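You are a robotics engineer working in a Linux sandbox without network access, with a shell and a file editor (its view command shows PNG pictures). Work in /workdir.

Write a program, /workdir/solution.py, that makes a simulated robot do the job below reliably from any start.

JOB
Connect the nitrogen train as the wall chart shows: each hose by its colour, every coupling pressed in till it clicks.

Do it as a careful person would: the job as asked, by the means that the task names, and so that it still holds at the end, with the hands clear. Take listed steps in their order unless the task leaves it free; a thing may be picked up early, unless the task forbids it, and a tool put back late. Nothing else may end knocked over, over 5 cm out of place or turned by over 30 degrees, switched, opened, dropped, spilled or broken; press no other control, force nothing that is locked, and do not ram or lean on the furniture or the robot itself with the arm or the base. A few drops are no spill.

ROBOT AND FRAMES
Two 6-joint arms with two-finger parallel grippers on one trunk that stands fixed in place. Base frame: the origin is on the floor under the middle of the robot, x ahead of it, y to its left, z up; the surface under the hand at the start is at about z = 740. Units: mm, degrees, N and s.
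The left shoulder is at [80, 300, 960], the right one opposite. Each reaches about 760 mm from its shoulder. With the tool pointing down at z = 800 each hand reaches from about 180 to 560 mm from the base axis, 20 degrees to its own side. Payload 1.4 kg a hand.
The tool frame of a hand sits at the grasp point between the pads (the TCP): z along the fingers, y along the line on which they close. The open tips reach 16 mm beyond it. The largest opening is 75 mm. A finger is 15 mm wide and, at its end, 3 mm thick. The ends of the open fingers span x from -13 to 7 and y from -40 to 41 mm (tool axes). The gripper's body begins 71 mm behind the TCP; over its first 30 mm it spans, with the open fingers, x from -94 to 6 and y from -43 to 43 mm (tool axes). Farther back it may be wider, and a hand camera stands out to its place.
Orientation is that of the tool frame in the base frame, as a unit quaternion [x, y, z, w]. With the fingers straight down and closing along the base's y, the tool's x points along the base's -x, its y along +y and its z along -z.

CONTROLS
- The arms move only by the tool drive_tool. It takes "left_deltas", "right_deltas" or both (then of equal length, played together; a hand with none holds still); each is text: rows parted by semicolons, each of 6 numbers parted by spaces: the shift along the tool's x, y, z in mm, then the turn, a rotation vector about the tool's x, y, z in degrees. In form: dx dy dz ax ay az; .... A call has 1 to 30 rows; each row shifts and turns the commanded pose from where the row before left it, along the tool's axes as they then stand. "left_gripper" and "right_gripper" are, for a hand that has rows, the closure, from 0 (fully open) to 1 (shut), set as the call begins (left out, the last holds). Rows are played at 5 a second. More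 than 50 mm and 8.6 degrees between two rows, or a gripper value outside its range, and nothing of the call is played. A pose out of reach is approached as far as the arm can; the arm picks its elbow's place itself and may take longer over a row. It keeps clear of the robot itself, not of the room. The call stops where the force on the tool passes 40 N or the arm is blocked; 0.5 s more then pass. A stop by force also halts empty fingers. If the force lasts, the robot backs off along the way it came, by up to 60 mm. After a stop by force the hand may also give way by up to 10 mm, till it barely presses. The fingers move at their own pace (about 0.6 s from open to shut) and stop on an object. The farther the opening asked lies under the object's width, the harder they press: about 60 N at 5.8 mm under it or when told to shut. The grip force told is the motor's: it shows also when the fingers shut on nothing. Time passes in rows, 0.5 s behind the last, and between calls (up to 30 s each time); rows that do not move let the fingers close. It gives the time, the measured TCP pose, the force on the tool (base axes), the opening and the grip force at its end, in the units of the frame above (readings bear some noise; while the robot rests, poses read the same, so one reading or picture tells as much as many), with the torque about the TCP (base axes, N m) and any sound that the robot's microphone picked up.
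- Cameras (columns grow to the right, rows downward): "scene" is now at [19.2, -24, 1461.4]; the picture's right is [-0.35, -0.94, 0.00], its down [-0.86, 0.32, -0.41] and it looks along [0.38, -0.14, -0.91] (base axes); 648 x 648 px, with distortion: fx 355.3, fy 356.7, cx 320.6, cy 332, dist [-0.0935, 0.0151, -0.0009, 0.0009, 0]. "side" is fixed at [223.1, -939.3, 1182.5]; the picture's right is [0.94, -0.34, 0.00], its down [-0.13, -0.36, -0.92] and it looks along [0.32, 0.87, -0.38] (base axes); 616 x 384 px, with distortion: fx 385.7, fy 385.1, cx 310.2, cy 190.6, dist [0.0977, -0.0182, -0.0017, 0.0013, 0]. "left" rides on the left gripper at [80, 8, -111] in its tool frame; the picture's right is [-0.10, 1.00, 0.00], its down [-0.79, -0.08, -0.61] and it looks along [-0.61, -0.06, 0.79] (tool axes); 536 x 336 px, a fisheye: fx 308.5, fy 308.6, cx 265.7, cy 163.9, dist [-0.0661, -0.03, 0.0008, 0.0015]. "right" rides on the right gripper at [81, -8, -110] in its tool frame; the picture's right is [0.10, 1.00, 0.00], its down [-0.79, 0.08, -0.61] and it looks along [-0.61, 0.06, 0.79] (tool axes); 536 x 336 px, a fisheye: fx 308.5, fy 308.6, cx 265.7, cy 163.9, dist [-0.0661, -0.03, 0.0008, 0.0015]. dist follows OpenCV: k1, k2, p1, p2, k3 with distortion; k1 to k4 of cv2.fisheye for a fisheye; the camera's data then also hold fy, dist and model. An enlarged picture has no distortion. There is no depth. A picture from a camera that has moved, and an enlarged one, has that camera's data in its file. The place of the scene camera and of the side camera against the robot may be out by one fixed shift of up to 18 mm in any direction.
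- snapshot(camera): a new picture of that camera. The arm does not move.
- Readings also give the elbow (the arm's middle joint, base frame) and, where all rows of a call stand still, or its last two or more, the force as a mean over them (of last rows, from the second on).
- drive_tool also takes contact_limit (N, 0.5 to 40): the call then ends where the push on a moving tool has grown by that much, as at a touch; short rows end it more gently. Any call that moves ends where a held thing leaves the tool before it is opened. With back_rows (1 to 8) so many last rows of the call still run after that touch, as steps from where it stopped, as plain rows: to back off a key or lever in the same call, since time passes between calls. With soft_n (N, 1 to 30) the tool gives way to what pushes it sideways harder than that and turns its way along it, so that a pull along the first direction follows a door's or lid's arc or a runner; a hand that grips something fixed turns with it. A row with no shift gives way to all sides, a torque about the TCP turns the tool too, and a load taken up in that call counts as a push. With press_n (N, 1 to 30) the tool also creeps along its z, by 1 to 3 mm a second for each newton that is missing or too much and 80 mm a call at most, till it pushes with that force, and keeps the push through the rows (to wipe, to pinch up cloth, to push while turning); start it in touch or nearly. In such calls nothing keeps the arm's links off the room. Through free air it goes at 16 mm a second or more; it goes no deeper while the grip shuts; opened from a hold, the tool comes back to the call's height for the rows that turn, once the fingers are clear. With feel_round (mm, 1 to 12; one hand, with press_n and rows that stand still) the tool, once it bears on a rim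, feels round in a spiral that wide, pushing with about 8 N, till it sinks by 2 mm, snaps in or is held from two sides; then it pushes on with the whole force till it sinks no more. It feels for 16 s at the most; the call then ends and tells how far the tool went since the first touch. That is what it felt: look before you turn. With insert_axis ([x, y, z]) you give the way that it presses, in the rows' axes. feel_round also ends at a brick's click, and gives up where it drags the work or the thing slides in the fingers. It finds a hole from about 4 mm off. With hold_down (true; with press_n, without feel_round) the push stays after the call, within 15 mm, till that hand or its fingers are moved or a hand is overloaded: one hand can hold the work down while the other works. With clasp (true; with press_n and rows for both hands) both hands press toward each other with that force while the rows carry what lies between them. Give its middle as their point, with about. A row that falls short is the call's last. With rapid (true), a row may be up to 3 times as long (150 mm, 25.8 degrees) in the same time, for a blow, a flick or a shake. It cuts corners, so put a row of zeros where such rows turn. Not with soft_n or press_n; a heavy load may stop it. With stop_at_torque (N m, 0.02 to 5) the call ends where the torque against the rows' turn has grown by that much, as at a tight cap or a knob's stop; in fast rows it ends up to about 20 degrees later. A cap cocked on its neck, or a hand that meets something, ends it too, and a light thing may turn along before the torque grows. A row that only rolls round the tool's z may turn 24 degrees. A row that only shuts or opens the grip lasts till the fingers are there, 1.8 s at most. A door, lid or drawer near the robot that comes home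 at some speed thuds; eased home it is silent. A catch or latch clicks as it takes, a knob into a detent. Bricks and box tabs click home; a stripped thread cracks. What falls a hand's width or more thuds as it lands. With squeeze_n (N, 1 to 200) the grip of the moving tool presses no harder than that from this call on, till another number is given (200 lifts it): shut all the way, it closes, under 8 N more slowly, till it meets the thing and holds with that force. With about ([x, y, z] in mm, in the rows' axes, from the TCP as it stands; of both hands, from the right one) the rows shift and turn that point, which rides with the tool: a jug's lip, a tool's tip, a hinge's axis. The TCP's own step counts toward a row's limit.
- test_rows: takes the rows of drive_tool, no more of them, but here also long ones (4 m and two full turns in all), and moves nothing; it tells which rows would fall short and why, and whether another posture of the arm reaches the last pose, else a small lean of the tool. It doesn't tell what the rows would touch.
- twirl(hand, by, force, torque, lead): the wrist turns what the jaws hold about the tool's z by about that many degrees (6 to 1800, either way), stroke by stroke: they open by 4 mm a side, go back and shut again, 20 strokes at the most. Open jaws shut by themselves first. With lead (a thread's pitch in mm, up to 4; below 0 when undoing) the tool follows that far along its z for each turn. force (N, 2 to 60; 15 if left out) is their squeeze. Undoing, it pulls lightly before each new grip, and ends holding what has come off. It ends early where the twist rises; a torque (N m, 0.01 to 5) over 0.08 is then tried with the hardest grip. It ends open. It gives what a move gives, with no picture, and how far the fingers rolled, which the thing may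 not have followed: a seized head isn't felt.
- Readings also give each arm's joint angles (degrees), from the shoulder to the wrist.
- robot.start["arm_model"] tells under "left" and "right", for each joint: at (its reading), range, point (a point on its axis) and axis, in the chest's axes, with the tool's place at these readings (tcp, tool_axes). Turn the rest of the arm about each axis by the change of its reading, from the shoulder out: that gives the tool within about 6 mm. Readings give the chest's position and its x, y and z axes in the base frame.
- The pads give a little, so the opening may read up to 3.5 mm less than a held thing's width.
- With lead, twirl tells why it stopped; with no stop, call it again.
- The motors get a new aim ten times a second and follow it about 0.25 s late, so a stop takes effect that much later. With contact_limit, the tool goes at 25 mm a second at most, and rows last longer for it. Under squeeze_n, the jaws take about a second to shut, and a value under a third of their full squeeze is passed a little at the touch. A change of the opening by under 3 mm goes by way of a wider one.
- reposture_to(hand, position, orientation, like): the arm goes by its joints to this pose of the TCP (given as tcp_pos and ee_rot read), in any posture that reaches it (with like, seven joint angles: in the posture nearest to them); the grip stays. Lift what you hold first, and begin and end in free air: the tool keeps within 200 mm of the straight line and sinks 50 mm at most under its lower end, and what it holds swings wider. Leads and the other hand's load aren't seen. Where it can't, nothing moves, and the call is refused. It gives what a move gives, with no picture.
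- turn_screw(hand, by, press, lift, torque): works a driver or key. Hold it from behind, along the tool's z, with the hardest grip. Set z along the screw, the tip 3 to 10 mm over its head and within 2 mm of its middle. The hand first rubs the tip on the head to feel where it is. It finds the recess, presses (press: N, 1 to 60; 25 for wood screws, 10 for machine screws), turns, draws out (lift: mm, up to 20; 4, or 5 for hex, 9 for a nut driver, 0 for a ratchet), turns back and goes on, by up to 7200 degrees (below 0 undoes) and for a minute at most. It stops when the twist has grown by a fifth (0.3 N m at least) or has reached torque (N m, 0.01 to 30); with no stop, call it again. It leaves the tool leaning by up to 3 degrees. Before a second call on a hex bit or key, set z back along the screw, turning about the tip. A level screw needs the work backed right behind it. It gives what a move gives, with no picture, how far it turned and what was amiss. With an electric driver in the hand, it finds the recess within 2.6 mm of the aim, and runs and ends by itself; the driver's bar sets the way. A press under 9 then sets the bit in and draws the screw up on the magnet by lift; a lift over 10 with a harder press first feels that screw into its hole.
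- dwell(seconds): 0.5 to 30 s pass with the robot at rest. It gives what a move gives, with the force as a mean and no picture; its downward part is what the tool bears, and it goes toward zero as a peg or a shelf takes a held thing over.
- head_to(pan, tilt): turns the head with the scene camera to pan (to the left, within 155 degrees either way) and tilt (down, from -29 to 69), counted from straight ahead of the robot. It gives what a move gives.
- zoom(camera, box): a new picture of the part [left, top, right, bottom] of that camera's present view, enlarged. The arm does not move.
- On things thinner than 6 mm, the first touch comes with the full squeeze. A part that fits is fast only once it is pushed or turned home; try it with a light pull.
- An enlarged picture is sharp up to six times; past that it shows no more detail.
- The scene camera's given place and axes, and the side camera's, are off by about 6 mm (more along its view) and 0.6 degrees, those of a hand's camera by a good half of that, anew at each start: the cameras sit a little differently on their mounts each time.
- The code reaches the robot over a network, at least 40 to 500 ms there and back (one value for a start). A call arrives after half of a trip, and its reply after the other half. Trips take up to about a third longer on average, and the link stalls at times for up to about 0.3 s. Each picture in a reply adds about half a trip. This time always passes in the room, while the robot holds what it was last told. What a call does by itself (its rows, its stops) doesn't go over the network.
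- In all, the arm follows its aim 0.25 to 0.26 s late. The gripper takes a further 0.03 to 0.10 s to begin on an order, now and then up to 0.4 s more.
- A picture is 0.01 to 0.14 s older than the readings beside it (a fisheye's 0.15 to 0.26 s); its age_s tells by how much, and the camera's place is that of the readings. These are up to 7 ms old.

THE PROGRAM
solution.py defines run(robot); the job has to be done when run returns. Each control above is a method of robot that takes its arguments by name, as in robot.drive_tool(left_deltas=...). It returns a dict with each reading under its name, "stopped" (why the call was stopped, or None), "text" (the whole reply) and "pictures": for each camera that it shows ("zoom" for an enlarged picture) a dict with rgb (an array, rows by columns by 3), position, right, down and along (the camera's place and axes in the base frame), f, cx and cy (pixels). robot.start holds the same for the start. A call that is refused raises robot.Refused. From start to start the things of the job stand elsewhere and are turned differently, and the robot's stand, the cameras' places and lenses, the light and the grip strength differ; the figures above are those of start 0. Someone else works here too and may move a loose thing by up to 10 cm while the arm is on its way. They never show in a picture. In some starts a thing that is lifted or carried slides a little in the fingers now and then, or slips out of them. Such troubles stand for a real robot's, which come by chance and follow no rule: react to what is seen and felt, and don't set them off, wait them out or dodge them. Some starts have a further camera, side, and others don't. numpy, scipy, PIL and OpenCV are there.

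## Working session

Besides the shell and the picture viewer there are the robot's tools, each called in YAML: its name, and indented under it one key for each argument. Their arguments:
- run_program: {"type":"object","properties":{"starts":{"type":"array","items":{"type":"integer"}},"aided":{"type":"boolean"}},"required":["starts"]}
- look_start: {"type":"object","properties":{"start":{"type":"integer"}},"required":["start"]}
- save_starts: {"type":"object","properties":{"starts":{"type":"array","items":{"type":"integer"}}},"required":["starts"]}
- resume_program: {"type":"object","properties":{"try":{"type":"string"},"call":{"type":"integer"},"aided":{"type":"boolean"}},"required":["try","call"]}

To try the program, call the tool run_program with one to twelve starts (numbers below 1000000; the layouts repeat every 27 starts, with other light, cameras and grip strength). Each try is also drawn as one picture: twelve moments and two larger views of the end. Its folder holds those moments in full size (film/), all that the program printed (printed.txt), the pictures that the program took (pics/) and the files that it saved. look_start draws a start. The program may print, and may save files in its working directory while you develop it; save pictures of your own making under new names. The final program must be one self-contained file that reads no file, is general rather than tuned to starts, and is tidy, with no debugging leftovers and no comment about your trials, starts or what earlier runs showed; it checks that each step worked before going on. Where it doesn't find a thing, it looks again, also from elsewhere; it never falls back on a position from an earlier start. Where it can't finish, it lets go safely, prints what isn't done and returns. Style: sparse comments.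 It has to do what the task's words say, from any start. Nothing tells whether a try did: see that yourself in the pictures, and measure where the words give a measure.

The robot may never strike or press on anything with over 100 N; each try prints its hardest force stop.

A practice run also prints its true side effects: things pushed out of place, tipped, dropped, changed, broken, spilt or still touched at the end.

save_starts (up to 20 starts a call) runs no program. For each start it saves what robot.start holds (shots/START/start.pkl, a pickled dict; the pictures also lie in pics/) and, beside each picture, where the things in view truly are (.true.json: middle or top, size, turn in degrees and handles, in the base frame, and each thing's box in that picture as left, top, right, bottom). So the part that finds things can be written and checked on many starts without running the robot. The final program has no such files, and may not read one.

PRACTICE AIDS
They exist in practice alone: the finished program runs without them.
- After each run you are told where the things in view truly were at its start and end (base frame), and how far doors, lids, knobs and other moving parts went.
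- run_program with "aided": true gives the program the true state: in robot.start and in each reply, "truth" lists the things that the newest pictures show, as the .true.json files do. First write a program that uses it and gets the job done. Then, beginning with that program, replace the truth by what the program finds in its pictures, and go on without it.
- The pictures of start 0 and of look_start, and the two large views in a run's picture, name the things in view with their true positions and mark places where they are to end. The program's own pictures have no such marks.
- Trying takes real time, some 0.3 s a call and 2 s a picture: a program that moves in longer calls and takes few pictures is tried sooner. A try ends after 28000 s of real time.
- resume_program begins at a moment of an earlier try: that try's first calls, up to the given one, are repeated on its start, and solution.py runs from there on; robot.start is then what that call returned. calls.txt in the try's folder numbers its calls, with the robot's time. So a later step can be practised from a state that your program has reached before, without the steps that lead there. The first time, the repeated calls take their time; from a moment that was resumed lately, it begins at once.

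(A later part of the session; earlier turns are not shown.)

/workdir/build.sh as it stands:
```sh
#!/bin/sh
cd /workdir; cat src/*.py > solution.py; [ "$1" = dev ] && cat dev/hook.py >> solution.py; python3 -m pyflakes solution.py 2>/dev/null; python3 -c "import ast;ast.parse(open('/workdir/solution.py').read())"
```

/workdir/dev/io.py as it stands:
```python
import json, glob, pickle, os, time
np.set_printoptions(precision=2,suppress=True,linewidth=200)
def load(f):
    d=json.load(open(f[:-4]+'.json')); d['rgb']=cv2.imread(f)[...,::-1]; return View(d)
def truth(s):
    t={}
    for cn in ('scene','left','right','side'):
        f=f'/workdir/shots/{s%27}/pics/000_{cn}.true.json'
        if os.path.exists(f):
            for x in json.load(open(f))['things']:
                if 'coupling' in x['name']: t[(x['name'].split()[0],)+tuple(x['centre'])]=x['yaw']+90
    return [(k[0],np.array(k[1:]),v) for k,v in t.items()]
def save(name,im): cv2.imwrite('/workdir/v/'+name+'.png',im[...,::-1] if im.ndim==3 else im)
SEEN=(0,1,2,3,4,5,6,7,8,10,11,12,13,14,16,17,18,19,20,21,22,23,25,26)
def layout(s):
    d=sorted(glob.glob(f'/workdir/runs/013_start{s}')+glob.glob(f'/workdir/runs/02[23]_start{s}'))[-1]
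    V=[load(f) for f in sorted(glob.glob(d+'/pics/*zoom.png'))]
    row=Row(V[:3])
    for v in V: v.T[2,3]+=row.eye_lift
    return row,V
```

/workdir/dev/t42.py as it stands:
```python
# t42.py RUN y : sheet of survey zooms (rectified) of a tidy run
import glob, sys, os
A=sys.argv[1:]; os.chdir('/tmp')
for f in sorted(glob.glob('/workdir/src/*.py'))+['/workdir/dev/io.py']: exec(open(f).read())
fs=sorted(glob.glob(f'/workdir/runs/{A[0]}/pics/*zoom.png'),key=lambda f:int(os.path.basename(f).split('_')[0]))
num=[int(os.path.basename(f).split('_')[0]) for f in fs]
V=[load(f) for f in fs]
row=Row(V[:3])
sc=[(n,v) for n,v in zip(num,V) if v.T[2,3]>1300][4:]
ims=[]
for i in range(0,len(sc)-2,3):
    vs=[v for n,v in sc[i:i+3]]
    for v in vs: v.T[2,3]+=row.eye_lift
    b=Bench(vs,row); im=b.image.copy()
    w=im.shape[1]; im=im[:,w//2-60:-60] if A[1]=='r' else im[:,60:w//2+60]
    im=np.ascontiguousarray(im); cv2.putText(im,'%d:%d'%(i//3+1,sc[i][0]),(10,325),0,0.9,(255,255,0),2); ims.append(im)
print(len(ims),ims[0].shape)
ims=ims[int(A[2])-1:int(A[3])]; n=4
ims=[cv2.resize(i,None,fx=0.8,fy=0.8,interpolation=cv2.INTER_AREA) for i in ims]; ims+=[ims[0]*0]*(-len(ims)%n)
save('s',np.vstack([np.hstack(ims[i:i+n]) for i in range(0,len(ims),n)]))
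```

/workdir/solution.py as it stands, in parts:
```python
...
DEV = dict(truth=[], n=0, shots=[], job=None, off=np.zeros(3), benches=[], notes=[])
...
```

View /workdir/v/s.png

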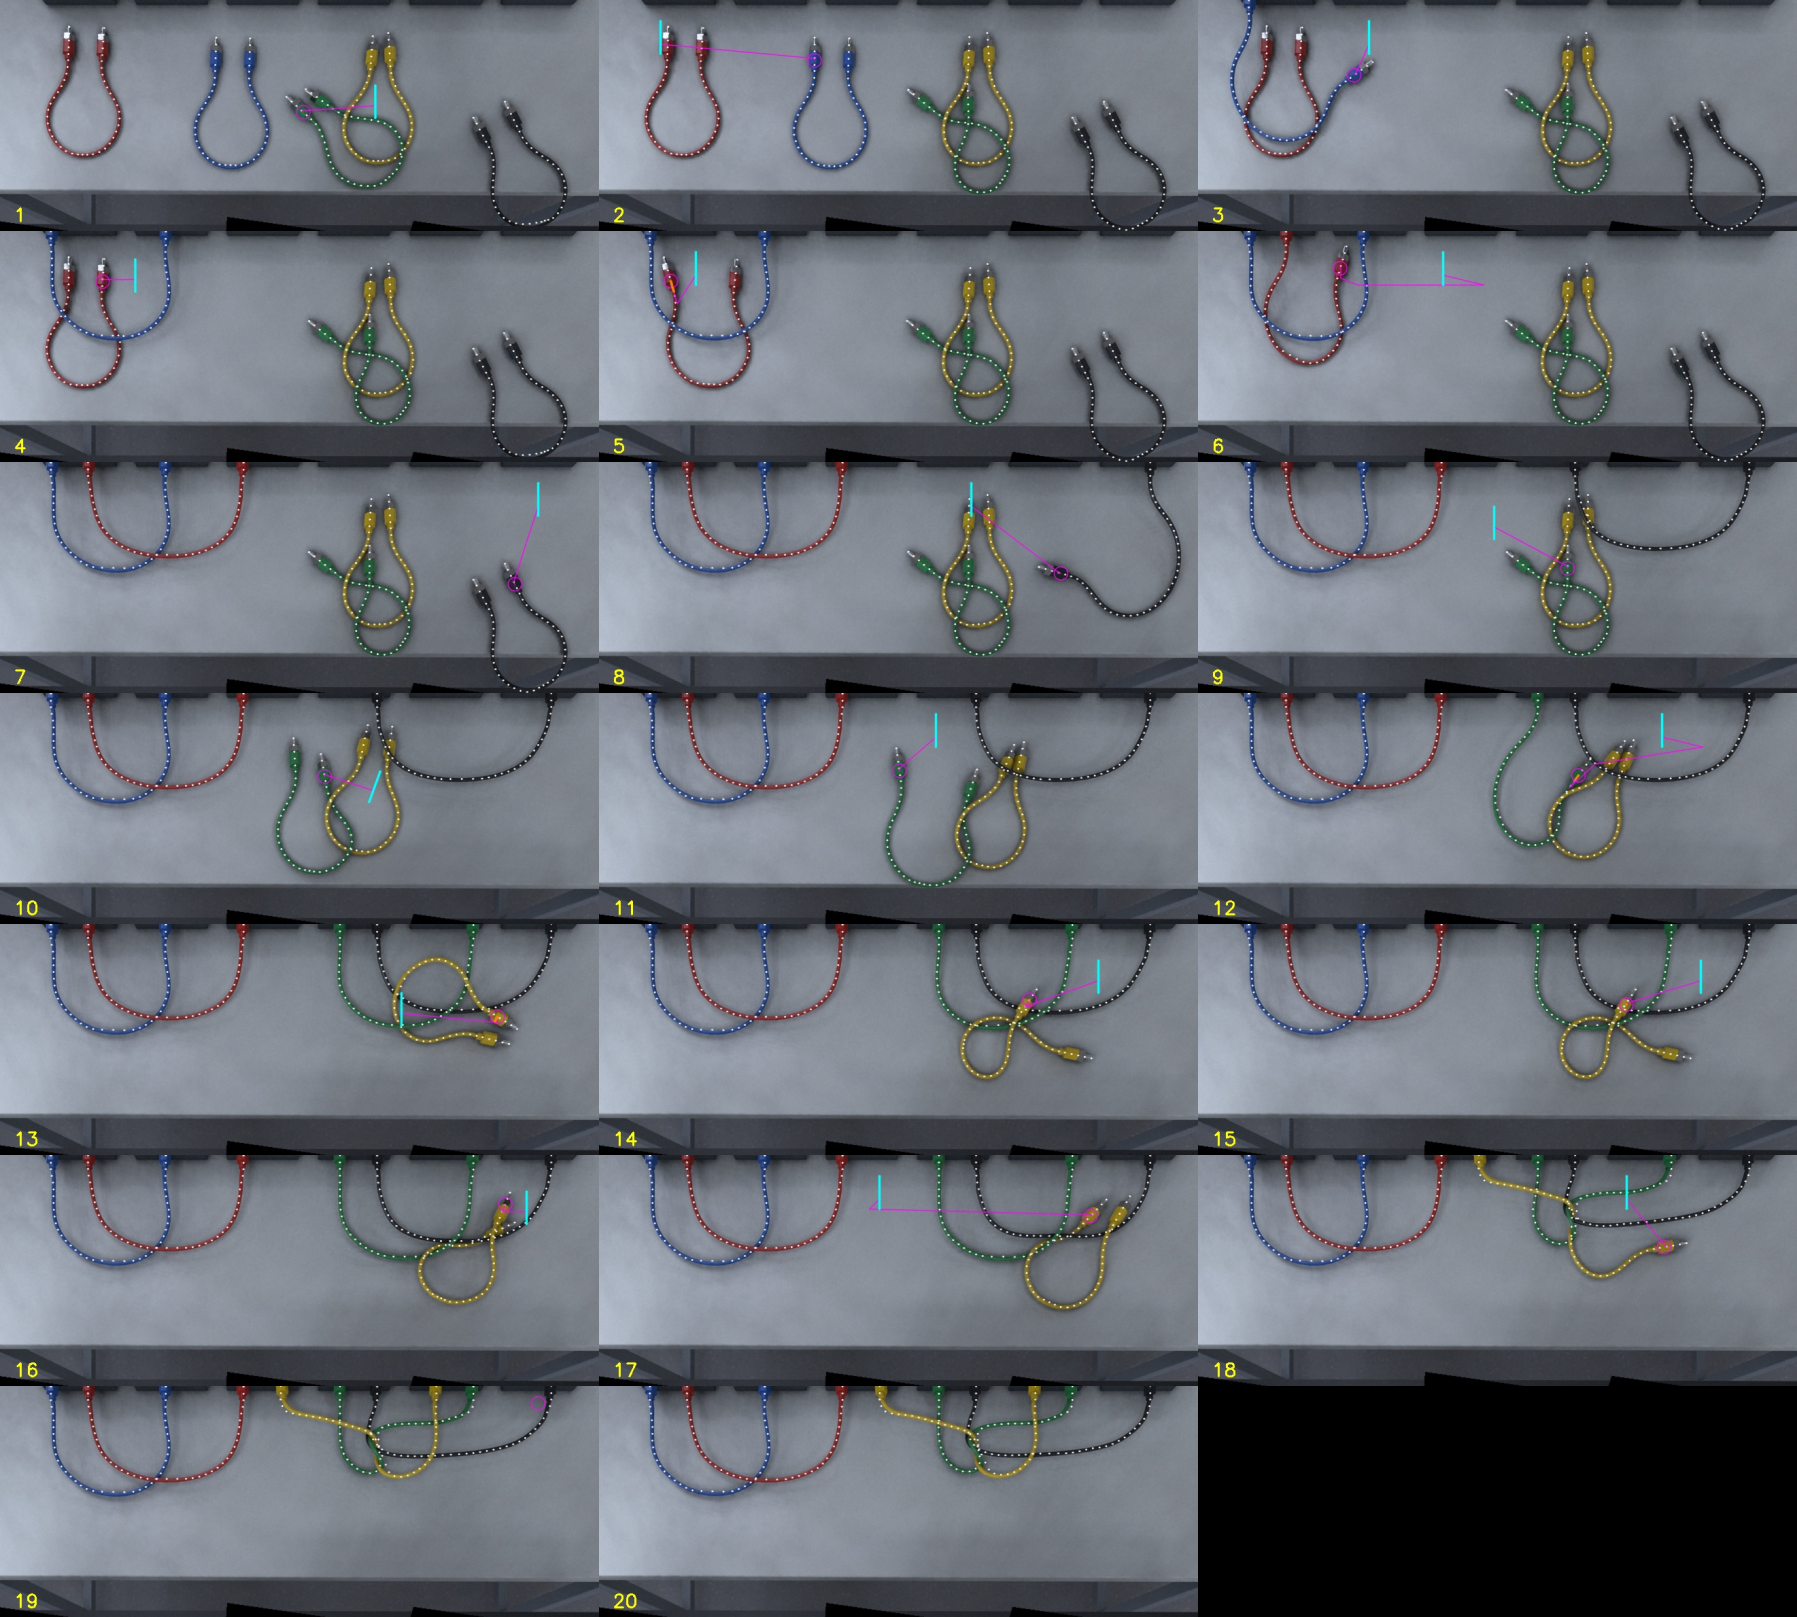

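```bash
cd /workdir && ./build.sh && cp solution.py dev/solution_049.py && md5sum solution.py && grep -c "DEV\|pickle" solution.py; tail -62 solution.py
```

```text
3510574b33d07fbdd4bb6f98cfe15454  solution.py
0

    def perform(self, grasp, action, *arguments):
        try:
            if not self.pick(grasp):
                return True
            action(grasp, *arguments)
        except Trouble as trouble:
            print(f"{trouble}; trying again")
            self.setbacks[grasp.coupling.colour] += 1
            self.tried.append(grasp)
        self.release(grasp.hand, grasp.opening)
        return True

    def prepare(self):
        for hand in self.hands:
            self.park(hand)
        self.read_room()
        for hand in self.hands:
            self.calibrate(hand)
        return True

    def attempt(self, task):
        """What the task returns, or None if it meets with a mishap."""
        try:
            return task()
        except MISHAPS as trouble:
            print(f"{trouble}; drawing back")
            self.draw_back()
            return None

    def work(self):
        if not any(self.attempt(self.prepare) for _ in range(3)):
            return
        idle = 0
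        for _ in range(MOST_STEPS):
            idle = idle + 1 if self.attempt(lambda: self.step(self.survey())) is False else 0
            if idle > 2 or idle and not self.undone():
                return
        self.attempt(self.survey)

    def draw_back(self):
        """Opens the hands and parks them."""
        for hand in self.hands:
            if self.row is not None and hand.tool()[2, 3] < PORT_Z + 50:
                self.release(hand, 30)
            with suppress(*MISHAPS):
                self.park(hand)

    def undone(self):
        return [colour for colour, ports in self.wanted.items() if not self.clicked.issuperset(ports)]


def run(robot):
    job = Job(robot)
    job.work()
    job.draw_back()
    if not job.wanted:
        print("Not done: no hose is connected.")
    elif job.undone():
        print("Not done: these hoses are not fully connected:", ", ".join(job.undone()))
    else:
        print("Done: every coupling has clicked into the port that the chart names.")
```

run_program:
  starts: [1012,1013,1014,1015,1016,1017,1018,1019,1020,1021,1022,1023]

```text
start 1012: the program ran to its end; ended at 700 s after 488 calls; force stops 0; side effects: none; picture: runs/049_start1012/film.png
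truly, at the start (base frame, mm): blue hose middle [365.0, 68.0, 743.0]; blue coupling middle [458.0, 117.0, 747.0], turned -76.0 degrees; blue coupling middle [470.0, 69.0, 747.0], turned -76.0 degrees; red hose middle [339.0, 187.0, 743.0]; red coupling middle [431.0, 237.0, 747.0], turned -75.0 degrees; red coupling middle [444.0, 189.0, 747.0], turned -75.0 degrees; yellow hose middle [282.0, -162.0, 745.0]; yellow coupling middle [378.0, -129.0, 748.0], turned -85.0 degrees; yellow coupling middle [389.0, -172.0, 747.0], turned -82.0 degrees; green hose middle [323.0, -83.0, 743.0]; green coupling middle [400.0, -11.0, 747.0], turned -61.0 degrees; green coupling middle [424.0, -55.0, 747.0], turned -60.0 degrees; black hose middle [367.0, -257.0, 743.0]; black coupling middle [473.0, -241.0, 747.0], turned -95.0 degrees; black coupling middle [465.0, -290.0, 747.0], turned -93.0 degrees
truly, at the end (base frame, mm): blue hose middle [408.0, 210.0, 767.0]; blue coupling middle [498.0, 313.0, 782.0], turned -88.0 degrees; blue coupling middle [498.0, 152.0, 782.0], turned -90.0 degrees; red hose middle [406.0, 162.0, 767.0]; red coupling middle [498.0, 261.0, 782.0], turned -89.0 degrees; red coupling middle [498.0, 44.0, 782.0], turned -92.0 degrees; yellow hose middle [419.0, -137.0, 769.0]; yellow coupling middle [498.0, -9.0, 782.0], turned -89.0 degrees; yellow coupling middle [498.0, -226.0, 782.0], turned -90.0 degrees; green hose middle [402.0, -185.0, 770.0]; green coupling middle [498.0, -92.0, 782.0], turned -89.0 degrees; green coupling middle [498.0, -278.0, 782.0], turned -90.0 degrees; black hose middle [418.0, -254.0, 766.0]; black coupling middle [498.0, -143.0, 781.0], turned -90.0 degrees; black coupling middle [498.0, -387.0, 782.0], turned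 -92.0 degrees; funnel middle [-10.0, 790.0, 962.0], turned -160.0 degrees
Done: every coupling has clicked into the port that the chart names.

start 1013: the program ran to its end; ended at 727 s after 416 calls; force stops 0; side effects: none; picture: runs/049_start1013/film.png
truly, at the start (base frame, mm): blue hose middle [287.0, 133.0, 748.0]; blue coupling middle [376.0, 87.0, 748.0], turned -134.0 degrees; blue coupling middle [348.0, 41.0, 747.0], turned -134.0 degrees; red hose middle [261.0, 183.0, 743.0]; red coupling middle [339.0, 253.0, 747.0], turned -62.0 degrees; red coupling middle [363.0, 209.0, 747.0], turned -62.0 degrees; yellow hose middle [227.0, -153.0, 743.0]; yellow coupling middle [332.0, -146.0, 747.0], turned -100.0 degrees; yellow coupling middle [323.0, -196.0, 747.0], turned -100.0 degrees; green hose middle [335.0, -62.0, 743.0]; green coupling middle [429.0, -14.0, 747.0], turned -77.0 degrees; green coupling middle [440.0, -63.0, 747.0], turned -77.0 degrees; black hose middle [319.0, -411.0, 743.0]; black coupling middle [395.0, -339.0, 747.0], turned -60.0 degrees; black coupling middle [419.0, -383.0, 747.0], turned -60.0 degrees
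truly, at the end (base frame, mm): blue hose middle [350.0, 233.0, 765.0]; blue coupling middle [449.0, 313.0, 782.0], turned -90.0 degrees; blue coupling middle [448.0, 153.0, 782.0], turned -90.0 degrees; red hose middle [356.0, 154.0, 769.0]; red coupling middle [448.0, 261.0, 782.0], turned -89.0 degrees; red coupling middle [448.0, 44.0, 782.0], turned -92.0 degrees; yellow hose middle [357.0, -121.0, 767.0]; yellow coupling middle [448.0, -9.0, 782.0], turned -89.0 degrees; yellow coupling middle [448.0, -226.0, 782.0], turned -91.0 degrees; green hose middle [354.0, -184.0, 763.0]; green coupling middle [448.0, -92.0, 782.0], turned -89.0 degrees; green coupling middle [448.0, -278.0, 782.0], turned -91.0 degrees; black hose middle [361.0, -266.0, 771.0]; black coupling middle [448.0, -144.0, 782.0], turned -88.0 degrees; black coupling middle [448.0, -387.0, 782.0], turned -91.0 degrees
Done: every coupling has clicked into the port that the chart names.

start 1014: the program ran to its end; ended at 719 s after 507 calls; force stops 0; side effects: none; picture: runs/049_start1014/film.png
truly, at the start (base frame, mm): blue hose middle [329.0, 125.0, 743.0]; blue coupling middle [438.0, 115.0, 747.0], turned -106.0 degrees; blue coupling middle [414.0, 75.0, 747.0], turned -105.0 degrees; red hose middle [340.0, 265.0, 743.0]; red coupling middle [441.0, 254.0, 747.0], turned -111.0 degrees; red coupling middle [429.0, 205.0, 747.0], turned -111.0 degrees; yellow hose middle [361.0, -300.0, 743.0]; yellow coupling middle [423.0, -216.0, 747.0], turned -50.0 degrees; yellow coupling middle [455.0, -254.0, 747.0], turned -50.0 degrees; green hose middle [385.0, -1.0, 743.0]; green coupling middle [484.0, -33.0, 747.0], turned -122.0 degrees; green coupling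 middle [458.0, -75.0, 747.0], turned -122.0 degrees; black hose middle [306.0, -454.0, 743.0]; black coupling middle [385.0, -384.0, 747.0], turned -62.0 degrees; black coupling middle [408.0, -429.0, 747.0], turned -62.0 degrees
truly, at the end (base frame, mm): blue hose middle [408.0, 158.0, 765.0]; blue coupling middle [498.0, 263.0, 782.0], turned -88.0 degrees; blue coupling middle [498.0, 102.0, 782.0], turned -90.0 degrees; red hose middle [407.0, 112.0, 767.0]; red coupling middle [498.0, 211.0, 782.0], turned -89.0 degrees; red coupling middle [498.0, -6.0, 782.0], turned -92.0 degrees; yellow hose middle [407.0, -168.0, 767.0]; yellow coupling middle [498.0, -59.0, 782.0], turned -88.0 degrees; yellow coupling middle [498.0, -276.0, 782.0], turned -91.0 degrees; green hose middle [403.0, -234.0, 762.0]; green coupling middle [498.0, -142.0, 782.0], turned -89.0 degrees; green coupling middle [498.0, -328.0, 782.0], turned -91.0 degrees; black hose middle [412.0, -315.0, 771.0]; black coupling middle [498.0, -194.0, 782.0], turned -89.0 degrees; black coupling middle [498.0, -437.0, 782.0], turned -91.0 degrees
Done: every coupling has clicked into the port that the chart names.

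start 1015: the program ran to its end; ended at 790 s after 460 calls; force stops 0; side effects: none; picture: runs/049_start1015/film.png
truly, at the start (base frame, mm): blue hose middle [324.0, -6.0, 743.0]; blue coupling middle [426.0, -30.0, 747.0], turned -117.0 degrees; blue coupling middle [403.0, -74.0, 747.0], turned -117.0 degrees; red hose middle [281.0, 226.0, 743.0]; red coupling middle [381.0, 193.0, 747.0], turned -122.0 degrees; red coupling middle [354.0, 151.0, 747.0], turned -122.0 degrees; yellow hose middle [274.0, -349.0, 743.0]; yellow coupling middle [375.0, -319.0, 747.0], turned -87.0 degrees; yellow coupling middle [377.0, -369.0, 747.0], turned -87.0 degrees; green hose middle [320.0, -199.0, 743.0]; green coupling middle [398.0, -129.0, 747.0], turned -62.0 degrees; green coupling middle [422.0, -174.0, 747.0], turned -62.0 degrees; black hose middle [307.0, -468.0, 743.0]; black coupling middle [405.0, -429.0, 747.0], turned -82.0 degrees; black coupling middle [411.0, -479.0, 747.0], turned -82.0 degrees
truly, at the end (base frame, mm): blue hose middle [350.0, 134.0, 764.0]; blue coupling middle [448.0, 213.0, 782.0], turned -90.0 degrees; blue coupling middle [448.0, 53.0, 781.0], turned -90.0 degrees; red hose middle [357.0, 53.0, 768.0]; red coupling middle [448.0, 161.0, 782.0], turned -89.0 degrees; red coupling middle [448.0, -56.0, 782.0], turned -91.0 degrees; yellow hose middle [357.0, -217.0, 765.0]; yellow coupling middle [448.0, -109.0, 782.0], turned -89.0 degrees; yellow coupling middle [448.0, -326.0, 782.0], turned -92.0 degrees; green hose middle [353.0, -282.0, 765.0]; green coupling middle [448.0, -192.0, 782.0], turned -90.0 degrees; green coupling middle [448.0, -378.0, 782.0], turned -92.0 degrees; black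 hose middle [361.0, -366.0, 770.0]; black coupling middle [448.0, -244.0, 782.0], turned -88.0 degrees; black coupling middle [448.0, -487.0, 782.0], turned -91.0 degrees; funnel middle [-60.0, 690.0, 962.0], turned -160.0 degrees
Done: every coupling has clicked into the port that the chart names.

start 1016: the program ran to its end; ended at 1139 s after 583 calls; force stops 0; side effects: none; picture: runs/049_start1016/film.png
truly, at the start (base frame, mm): blue hose middle [331.0, 63.0, 743.0]; blue coupling middle [433.0, 86.0, 747.0], turned -91.0 degrees; blue coupling middle [432.0, 36.0, 747.0], turned -91.0 degrees; red hose middle [348.0, 283.0, 743.0]; red coupling middle [451.0, 304.0, 747.0], turned -92.0 degrees; red coupling middle [449.0, 254.0, 747.0], turned -92.0 degrees; yellow hose middle [338.0, -154.0, 746.0]; yellow coupling middle [435.0, -144.0, 748.0], turned -97.0 degrees; yellow coupling middle [441.0, -170.0, 747.0], turned -87.0 degrees; green hose middle [297.0, -128.0, 745.0]; green coupling middle [356.0, -37.0, 747.0], turned -44.0 degrees; green coupling middle [368.0, -67.0, 747.0], turned -34.0 degrees; black hose middle [242.0, -373.0, 743.0]; black coupling middle [322.0, -305.0, 747.0], turned -63.0 degrees; black coupling middle [344.0, -349.0, 747.0], turned -63.0 degrees
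truly, at the end (base frame, mm): blue hose middle [400.0, 233.0, 764.0]; blue coupling middle [498.0, 313.0, 782.0], turned -89.0 degrees; blue coupling middle [498.0, 153.0, 782.0], turned -90.0 degrees; red hose middle [406.0, 153.0, 769.0]; red coupling middle [498.0, 261.0, 782.0], turned -89.0 degrees; red coupling middle [498.0, 44.0, 782.0], turned -91.0 degrees; yellow hose middle [407.0, -119.0, 765.0]; yellow coupling middle [498.0, -9.0, 782.0], turned -88.0 degrees; yellow coupling middle [498.0, -226.0, 782.0], turned -91.0 degrees; green hose middle [404.0, -186.0, 763.0]; green coupling middle [498.0, -92.0, 782.0], turned -89.0 degrees; green coupling middle [498.0, -278.0, 782.0], turned -91.0 degrees; black hose middle [413.0, -265.0, 766.0]; black coupling middle [498.0, -144.0, 782.0], turned -89.0 degrees; black coupling middle [498.0, -387.0, 782.0], turned -91.0 degrees
the left arm: stopped in row 1 (left hand): the held thing left the tool; the commanded pose is now the measured one; trying again
the hose is caught; trying again
Done: every coupling has clicked into the port that the chart names.

start 1017: the program ran to its end; ended at 746 s after 498 calls; force stops 0; side effects: none; picture: runs/049_start1017/film.png
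truly, at the start (base frame, mm): blue hose middle [250.0, 140.0, 745.0]; blue coupling middle [335.0, 209.0, 747.0], turned -61.0 degrees; blue coupling middle [345.0, 164.0, 748.0], turned -60.0 degrees; red hose middle [330.0, 274.0, 743.0]; red coupling middle [432.0, 273.0, 747.0], turned -96.0 degrees; red coupling middle [426.0, 223.0, 747.0], turned -96.0 degrees; yellow hose middle [299.0, -159.0, 745.0]; yellow coupling middle [390.0, -99.0, 747.0], turned -67.0 degrees; yellow coupling middle [394.0, -138.0, 748.0], turned -63.0 degrees; green hose middle [263.0, 39.0, 746.0]; green coupling middle [353.0, 75.0, 747.0], turned -84.0 degrees; green coupling middle [373.0, 32.0, 747.0], turned -83.0 degrees; black hose middle [315.0, -257.0, 746.0]; black coupling middle [398.0, -204.0, 747.0], turned -72.0 degrees; black coupling middle [425.0, -244.0, 747.0], turned -73.0 degrees
truly, at the end (base frame, mm): blue hose middle [350.0, 283.0, 764.0]; blue coupling middle [449.0, 363.0, 782.0], turned -90.0 degrees; blue coupling middle [448.0, 203.0, 782.0], turned -90.0 degrees; red hose middle [356.0, 209.0, 768.0]; red coupling middle [448.0, 311.0, 782.0], turned -89.0 degrees; red coupling middle [448.0, 94.0, 782.0], turned -91.0 degrees; yellow hose middle [358.0, -66.0, 763.0]; yellow coupling middle [448.0, 41.0, 782.0], turned -90.0 degrees; yellow coupling middle [448.0, -176.0, 782.0], turned -91.0 degrees; green hose middle [361.0, -155.0, 770.0]; green coupling middle [448.0, -42.0, 782.0], turned -89.0 degrees; green coupling middle [449.0, -228.0, 782.0], turned -90.0 degrees; black hose middle [362.0, -209.0, 768.0]; black coupling middle [448.0, -94.0, 782.0], turned -89.0 degrees; black coupling middle [448.0, -337.0, 782.0], turned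 -91.0 degrees
Done: every coupling has clicked into the port that the chart names.

start 1018: the program ran to its end; ended at 937 s after 621 calls; force stops 0; side effects: none; picture: runs/049_start1018/film.png
truly, at the start (base frame, mm): blue hose middle [289.0, 78.0, 743.0]; blue coupling middle [386.0, 98.0, 747.0], turned -90.0 degrees; blue coupling middle [391.0, 78.0, 747.0], turned -79.0 degrees; red hose middle [328.0, 196.0, 743.0]; red coupling middle [425.0, 237.0, 747.0], turned -83.0 degrees; red coupling middle [432.0, 188.0, 747.0], turned -78.0 degrees; yellow hose middle [320.0, -238.0, 746.0]; yellow coupling middle [422.0, -205.0, 747.0], turned -85.0 degrees; yellow coupling middle [420.0, -251.0, 747.0], turned -83.0 degrees; green hose middle [281.0, -31.0, 743.0]; green coupling middle [386.0, -18.0, 747.0], turned -97.0 degrees; green coupling middle [380.0, -68.0, 747.0], turned -97.0 degrees; black hose middle [241.0, -311.0, 743.0]; black coupling middle [349.0, -290.0, 754.0], turned -92.0 degrees; black coupling middle [336.0, -350.0, 747.0], turned -95.0 degrees
truly, at the end (base frame, mm): blue hose middle [400.0, 233.0, 766.0]; blue coupling middle [498.0, 313.0, 782.0], turned -89.0 degrees; blue coupling middle [499.0, 153.0, 782.0], turned -90.0 degrees; red hose middle [407.0, 154.0, 769.0]; red coupling middle [498.0, 261.0, 782.0], turned -89.0 degrees; red coupling middle [498.0, 44.0, 782.0], turned -91.0 degrees; yellow hose middle [407.0, -119.0, 765.0]; yellow coupling middle [498.0, -9.0, 781.0], turned -88.0 degrees; yellow coupling middle [498.0, -226.0, 782.0], turned -90.0 degrees; green hose middle [405.0, -184.0, 761.0]; green coupling middle [498.0, -92.0, 782.0], turned -89.0 degrees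; green coupling middle [498.0, -278.0, 782.0], turned -91.0 degrees; black hose middle [412.0, -267.0, 769.0]; black coupling middle [498.0, -144.0, 782.0], turned -89.0 degrees; black coupling middle [498.0, -387.0, 782.0], turned -91.0 degrees
the fingers missed the black coupling; trying again
Done: every coupling has clicked into the port that the chart names.

start 1019: the program ran to its end; ended at 2976 s after 1513 calls; force stops 0; side effects: none; picture: runs/049_start1019/film.png
truly, at the start (base frame, mm): blue hose middle [397.0, 27.0, 743.0]; blue coupling middle [501.0, 29.0, 747.0], turned -103.0 degrees; blue coupling middle [491.0, -20.0, 747.0], turned -103.0 degrees; red hose middle [419.0, 177.0, 743.0]; red coupling middle [493.0, 252.0, 747.0], turned -59.0 degrees; red coupling middle [519.0, 209.0, 747.0], turned -59.0 degrees; yellow hose middle [362.0, -237.0, 745.0]; yellow coupling middle [456.0, -254.0, 747.0], turned -116.0 degrees; yellow coupling middle [455.0, -296.0, 747.0], turned -112.0 degrees; green hose middle [418.0, -162.0, 746.0]; green coupling middle [496.0, -90.0, 747.0], turned -59.0 degrees; green coupling middle [512.0, -126.0, 748.0], turned -56.0 degrees; black hose middle [326.0, -416.0, 743.0]; black coupling middle [420.0, -369.0, 747.0], turned -77.0 degrees; black coupling middle [431.0, -418.0, 747.0], turned -77.0 degrees
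truly, at the end (base frame, mm): blue hose middle [450.0, 184.0, 764.0]; blue coupling middle [548.0, 263.0, 782.0], turned -89.0 degrees; blue coupling middle [548.0, 103.0, 782.0], turned -92.0 degrees; red hose middle [456.0, 103.0, 768.0]; red coupling middle [548.0, 211.0, 782.0], turned -89.0 degrees; red coupling middle [548.0, -6.0, 781.0], turned -92.0 degrees; yellow hose middle [456.0, -162.0, 772.0]; yellow coupling middle [548.0, -59.0, 782.0], turned -88.0 degrees; yellow coupling middle [548.0, -276.0, 782.0], turned -92.0 degrees; green hose middle [435.0, -127.0, 760.0]; green coupling middle [548.0, -142.0, 782.0], turned 90.0 degrees; green coupling middle [525.0, -82.0, 748.0], turned 102.0 degrees; black hose middle [460.0, -316.0, 772.0]; black coupling middle [548.0, -194.0, 782.0], turned -87.0 degrees; black coupling middle [548.0, -437.0, 782.0], turned -92.0 degrees; funnel middle [40.0, 740.0, 962.0], turned -160.0 degrees
Not done: these hoses are not fully connected: green

start 1020: the program ran to its end; ended at 608 s after 427 calls; force stops 0; side effects: none; picture: runs/049_start1020/film.png
truly, at the start (base frame, mm): blue hose middle [297.0, 71.0, 743.0]; blue coupling middle [391.0, 118.0, 747.0], turned -77.0 degrees; blue coupling middle [402.0, 69.0, 747.0], turned -77.0 degrees; red hose middle [262.0, 270.0, 743.0]; red coupling middle [366.0, 259.0, 747.0], turned -110.0 degrees; red coupling middle [349.0, 212.0, 747.0], turned -110.0 degrees; yellow hose middle [322.0, -171.0, 743.0]; yellow coupling middle [407.0, -231.0, 747.0], turned -137.0 degrees; yellow coupling middle [388.0, -241.0, 747.0], turned -123.0 degrees; green hose middle [289.0, -48.0, 743.0]; green coupling middle [381.0, -3.0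, 747.0], turned -78.0 degrees; green coupling middle [394.0, -50.0, 747.0], turned -77.0 degrees; black hose middle [299.0, -327.0, 743.0]; black coupling middle [404.0, -327.0, 747.0], turned -104.0 degrees; black coupling middle [391.0, -376.0, 747.0], turned -104.0 degrees
truly, at the end (base frame, mm): blue hose middle [350.0, 233.0, 764.0]; blue coupling middle [448.0, 313.0, 782.0], turned -90.0 degrees; blue coupling middle [448.0, 153.0, 782.0], turned -90.0 degrees; red hose middle [356.0, 153.0, 768.0]; red coupling middle [448.0, 261.0, 782.0], turned -89.0 degrees; red coupling middle [448.0, 44.0, 782.0], turned -92.0 degrees; yellow hose middle [357.0, -119.0, 767.0]; yellow coupling middle [448.0, -9.0, 782.0], turned -88.0 degrees; yellow coupling middle [448.0, -226.0, 782.0], turned -91.0 degrees; green hose middle [353.0, -185.0, 763.0]; green coupling middle [448.0, -92.0, 782.0], turned -89.0 degrees; green coupling middle [448.0, -278.0, 782.0], turned -90.0 degrees; black hose middle [362.0, -266.0, 771.0]; black coupling middle [448.0, -144.0, 782.0], turned -89.0 degrees; black coupling middle [448.0, -387.0, 782.0], turned -91.0 degrees; funnel middle [-60.0, 790.0, 962.0], turned -160.0 degrees
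Done: every coupling has clicked into the port that the chart names.

start 1021: the program ran to its end; ended at 1104 s after 805 calls; force stops 1, the hardest at 40 N; side effects: none; picture: runs/049_start1021/film.png
truly, at the start (base frame, mm): blue hose middle [324.0, 136.0, 743.0]; blue coupling middle [416.0, 187.0, 747.0], turned -75.0 degrees; blue coupling middle [429.0, 138.0, 747.0], turned -75.0 degrees; red hose middle [367.0, 234.0, 743.0]; red coupling middle [450.0, 288.0, 747.0], turned -60.0 degrees; red coupling middle [475.0, 245.0, 747.0], turned -60.0 degrees; yellow hose middle [350.0, -126.0, 747.0]; yellow coupling middle [452.0, -114.0, 747.0], turned -97.0 degrees; yellow coupling middle [450.0, -166.0, 747.0], turned -99.0 degrees; green hose middle [376.0, -30.0, 745.0]; green coupling middle [482.0, -4.0, 747.0], turned -87.0 degrees; green coupling middle [473.0, -50.0, 748.0], turned -87.0 degrees; black hose middle [321.0, -204.0, 745.0]; black coupling middle [430.0, -220.0, 748.0], turned -112.0 degrees; black coupling middle [393.0, -288.0, 747.0], turned -125.0 degrees
truly, at the end (base frame, mm): blue hose middle [407.0, 257.0, 763.0]; blue coupling middle [498.0, 363.0, 782.0], turned -89.0 degrees; blue coupling middle [498.0, 202.0, 781.0], turned -89.0 degrees; red hose middle [409.0, 216.0, 769.0]; red coupling middle [498.0, 311.0, 782.0], turned -89.0 degrees; red coupling middle [498.0, 94.0, 782.0], turned -92.0 degrees; yellow hose middle [422.0, -64.0, 779.0]; yellow coupling middle [498.0, 41.0, 781.0], turned -89.0 degrees; yellow coupling middle [498.0, -176.0, 781.0], turned -89.0 degrees; green hose middle [409.0, -156.0, 768.0]; green coupling middle [498.0, -42.0, 782.0], turned -90.0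 degrees; green coupling middle [498.0, -228.0, 782.0], turned -91.0 degrees; black hose middle [420.0, -197.0, 771.0]; black coupling middle [498.0, -93.0, 781.0], turned -90.0 degrees; black coupling middle [498.0, -337.0, 782.0], turned -92.0 degrees
the right arm: stopped in row 1 (right hand): the force on the tool passed its limit at 40 N (the readings are from after the stop); the commanded pose is now the measured one; trying again
the fingers did not get down beside the green coupling; trying again
the coupling slipped out of the fingers; trying again
the hose is caught; trying again
Done: every coupling has clicked into the port that the chart names.

start 1022: the program ran to its end; ended at 716 s after 465 calls; force stops 0; side effects: none; picture: runs/049_start1022/film.png
truly, at the start (base frame, mm): blue hose middle [320.0, 57.0, 743.0]; blue coupling middle [411.0, 110.0, 747.0], turned -74.0 degrees; blue coupling middle [425.0, 62.0, 747.0], turned -73.0 degrees; red hose middle [331.0, 237.0, 743.0]; red coupling middle [431.0, 268.0, 747.0], turned -86.0 degrees; red coupling middle [434.0, 219.0, 747.0], turned -86.0 degrees; yellow hose middle [315.0, -140.0, 745.0]; yellow coupling middle [420.0, -155.0, 747.0], turned -111.0 degrees; yellow coupling middle [397.0, -205.0, 747.0], turned -114.0 degrees; green hose middle [306.0, -110.0, 745.0]; green coupling middle [392.0, -58.0, 747.0], turned -75.0 degrees; green coupling middle [417.0, -109.0, 748.0], turned -77.0 degrees; black hose middle [259.0, -323.0, 743.0]; black coupling middle [350.0, -272.0, 747.0], turned -75.0 degrees; black coupling middle [364.0, -320.0, 747.0], turned -75.0 degrees
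truly, at the end (base frame, mm): blue hose middle [350.0, 233.0, 764.0]; blue coupling middle [448.0, 313.0, 782.0], turned -89.0 degrees; blue coupling middle [448.0, 153.0, 782.0], turned -90.0 degrees; red hose middle [356.0, 154.0, 768.0]; red coupling middle [448.0, 261.0, 782.0], turned -89.0 degrees; red coupling middle [448.0, 44.0, 782.0], turned -91.0 degrees; yellow hose middle [357.0, -119.0, 766.0]; yellow coupling middle [448.0, -9.0, 782.0], turned -89.0 degrees; yellow coupling middle [448.0, -226.0, 782.0], turned -91.0 degrees; green hose middle [353.0, -181.0, 766.0]; green coupling middle [448.0, -92.0, 782.0], turned -90.0 degrees; green coupling middle [448.0, -278.0, 781.0], turned -92.0 degrees; black hose middle [362.0, -266.0, 771.0]; black coupling middle [448.0, -144.0, 782.0], turned -90.0 degrees; black coupling middle [448.0, -387.0, 782.0], turned -91.0 degrees
Done: every coupling has clicked into the port that the chart names.

start 1023: the program ran to its end; ended at 702 s after 455 calls; force stops 0; side effects: none; picture: runs/049_start1023/film.png
truly, at the start (base frame, mm): blue hose middle [269.0, 55.0, 743.0]; blue coupling middle [364.0, 100.0, 747.0], turned -78.0 degrees; blue coupling middle [374.0, 51.0, 747.0], turned -78.0 degrees; red hose middle [286.0, 197.0, 743.0]; red coupling middle [390.0, 203.0, 747.0], turned -101.0 degrees; red coupling middle [381.0, 154.0, 747.0], turned -101.0 degrees; yellow hose middle [305.0, -283.0, 746.0]; yellow coupling middle [413.0, -240.0, 747.0], turned -79.0 degrees; yellow coupling middle [399.0, -299.0, 747.0], turned -81.0 degrees; green hose middle [308.0, -141.0, 743.0]; green coupling middle [381.0, -65.0, 747.0], turned -58.0 degrees; green coupling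 middle [408.0, -107.0, 747.0], turned -57.0 degrees; black hose middle [261.0, -376.0, 744.0]; black coupling middle [352.0, -336.0, 748.0], turned -84.0 degrees; black coupling middle [372.0, -388.0, 747.0], turned -83.0 degrees
truly, at the end (base frame, mm): blue hose middle [350.0, 183.0, 765.0]; blue coupling middle [448.0, 263.0, 782.0], turned -90.0 degrees; blue coupling middle [448.0, 103.0, 782.0], turned -90.0 degrees; red hose middle [356.0, 103.0, 769.0]; red coupling middle [448.0, 211.0, 782.0], turned -89.0 degrees; red coupling middle [448.0, -6.0, 782.0], turned -91.0 degrees; yellow hose middle [357.0, -168.0, 766.0]; yellow coupling middle [448.0, -59.0, 782.0], turned -88.0 degrees; yellow coupling middle [448.0, -276.0, 782.0], turned -91.0 degrees; green hose middle [353.0, -235.0, 765.0]; green coupling middle [448.0, -142.0, 782.0], turned -89.0 degrees; green coupling middle [449.0, -328.0, 782.0], turned -90.0 degrees; black hose middle [362.0, -316.0, 768.0]; black coupling middle [448.0, -194.0, 782.0], turned -88.0 degrees; black coupling middle [448.0, -437.0, 782.0], turned -91.0 degrees
the left arm: stopped in row 1 (left hand): the held thing left the tool; the commanded pose is now the measured one; trying again
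Done: every coupling has clicked into the port that the chart names.
```

```bash
cd /workdir; sed -i 's/w\/\/2-60:-60/w\/\/2-160:-160/' dev/t42.py; python3 dev/t42.py 049_start1019 r 1 24
```

```text
81 (340, 551, 3)
```

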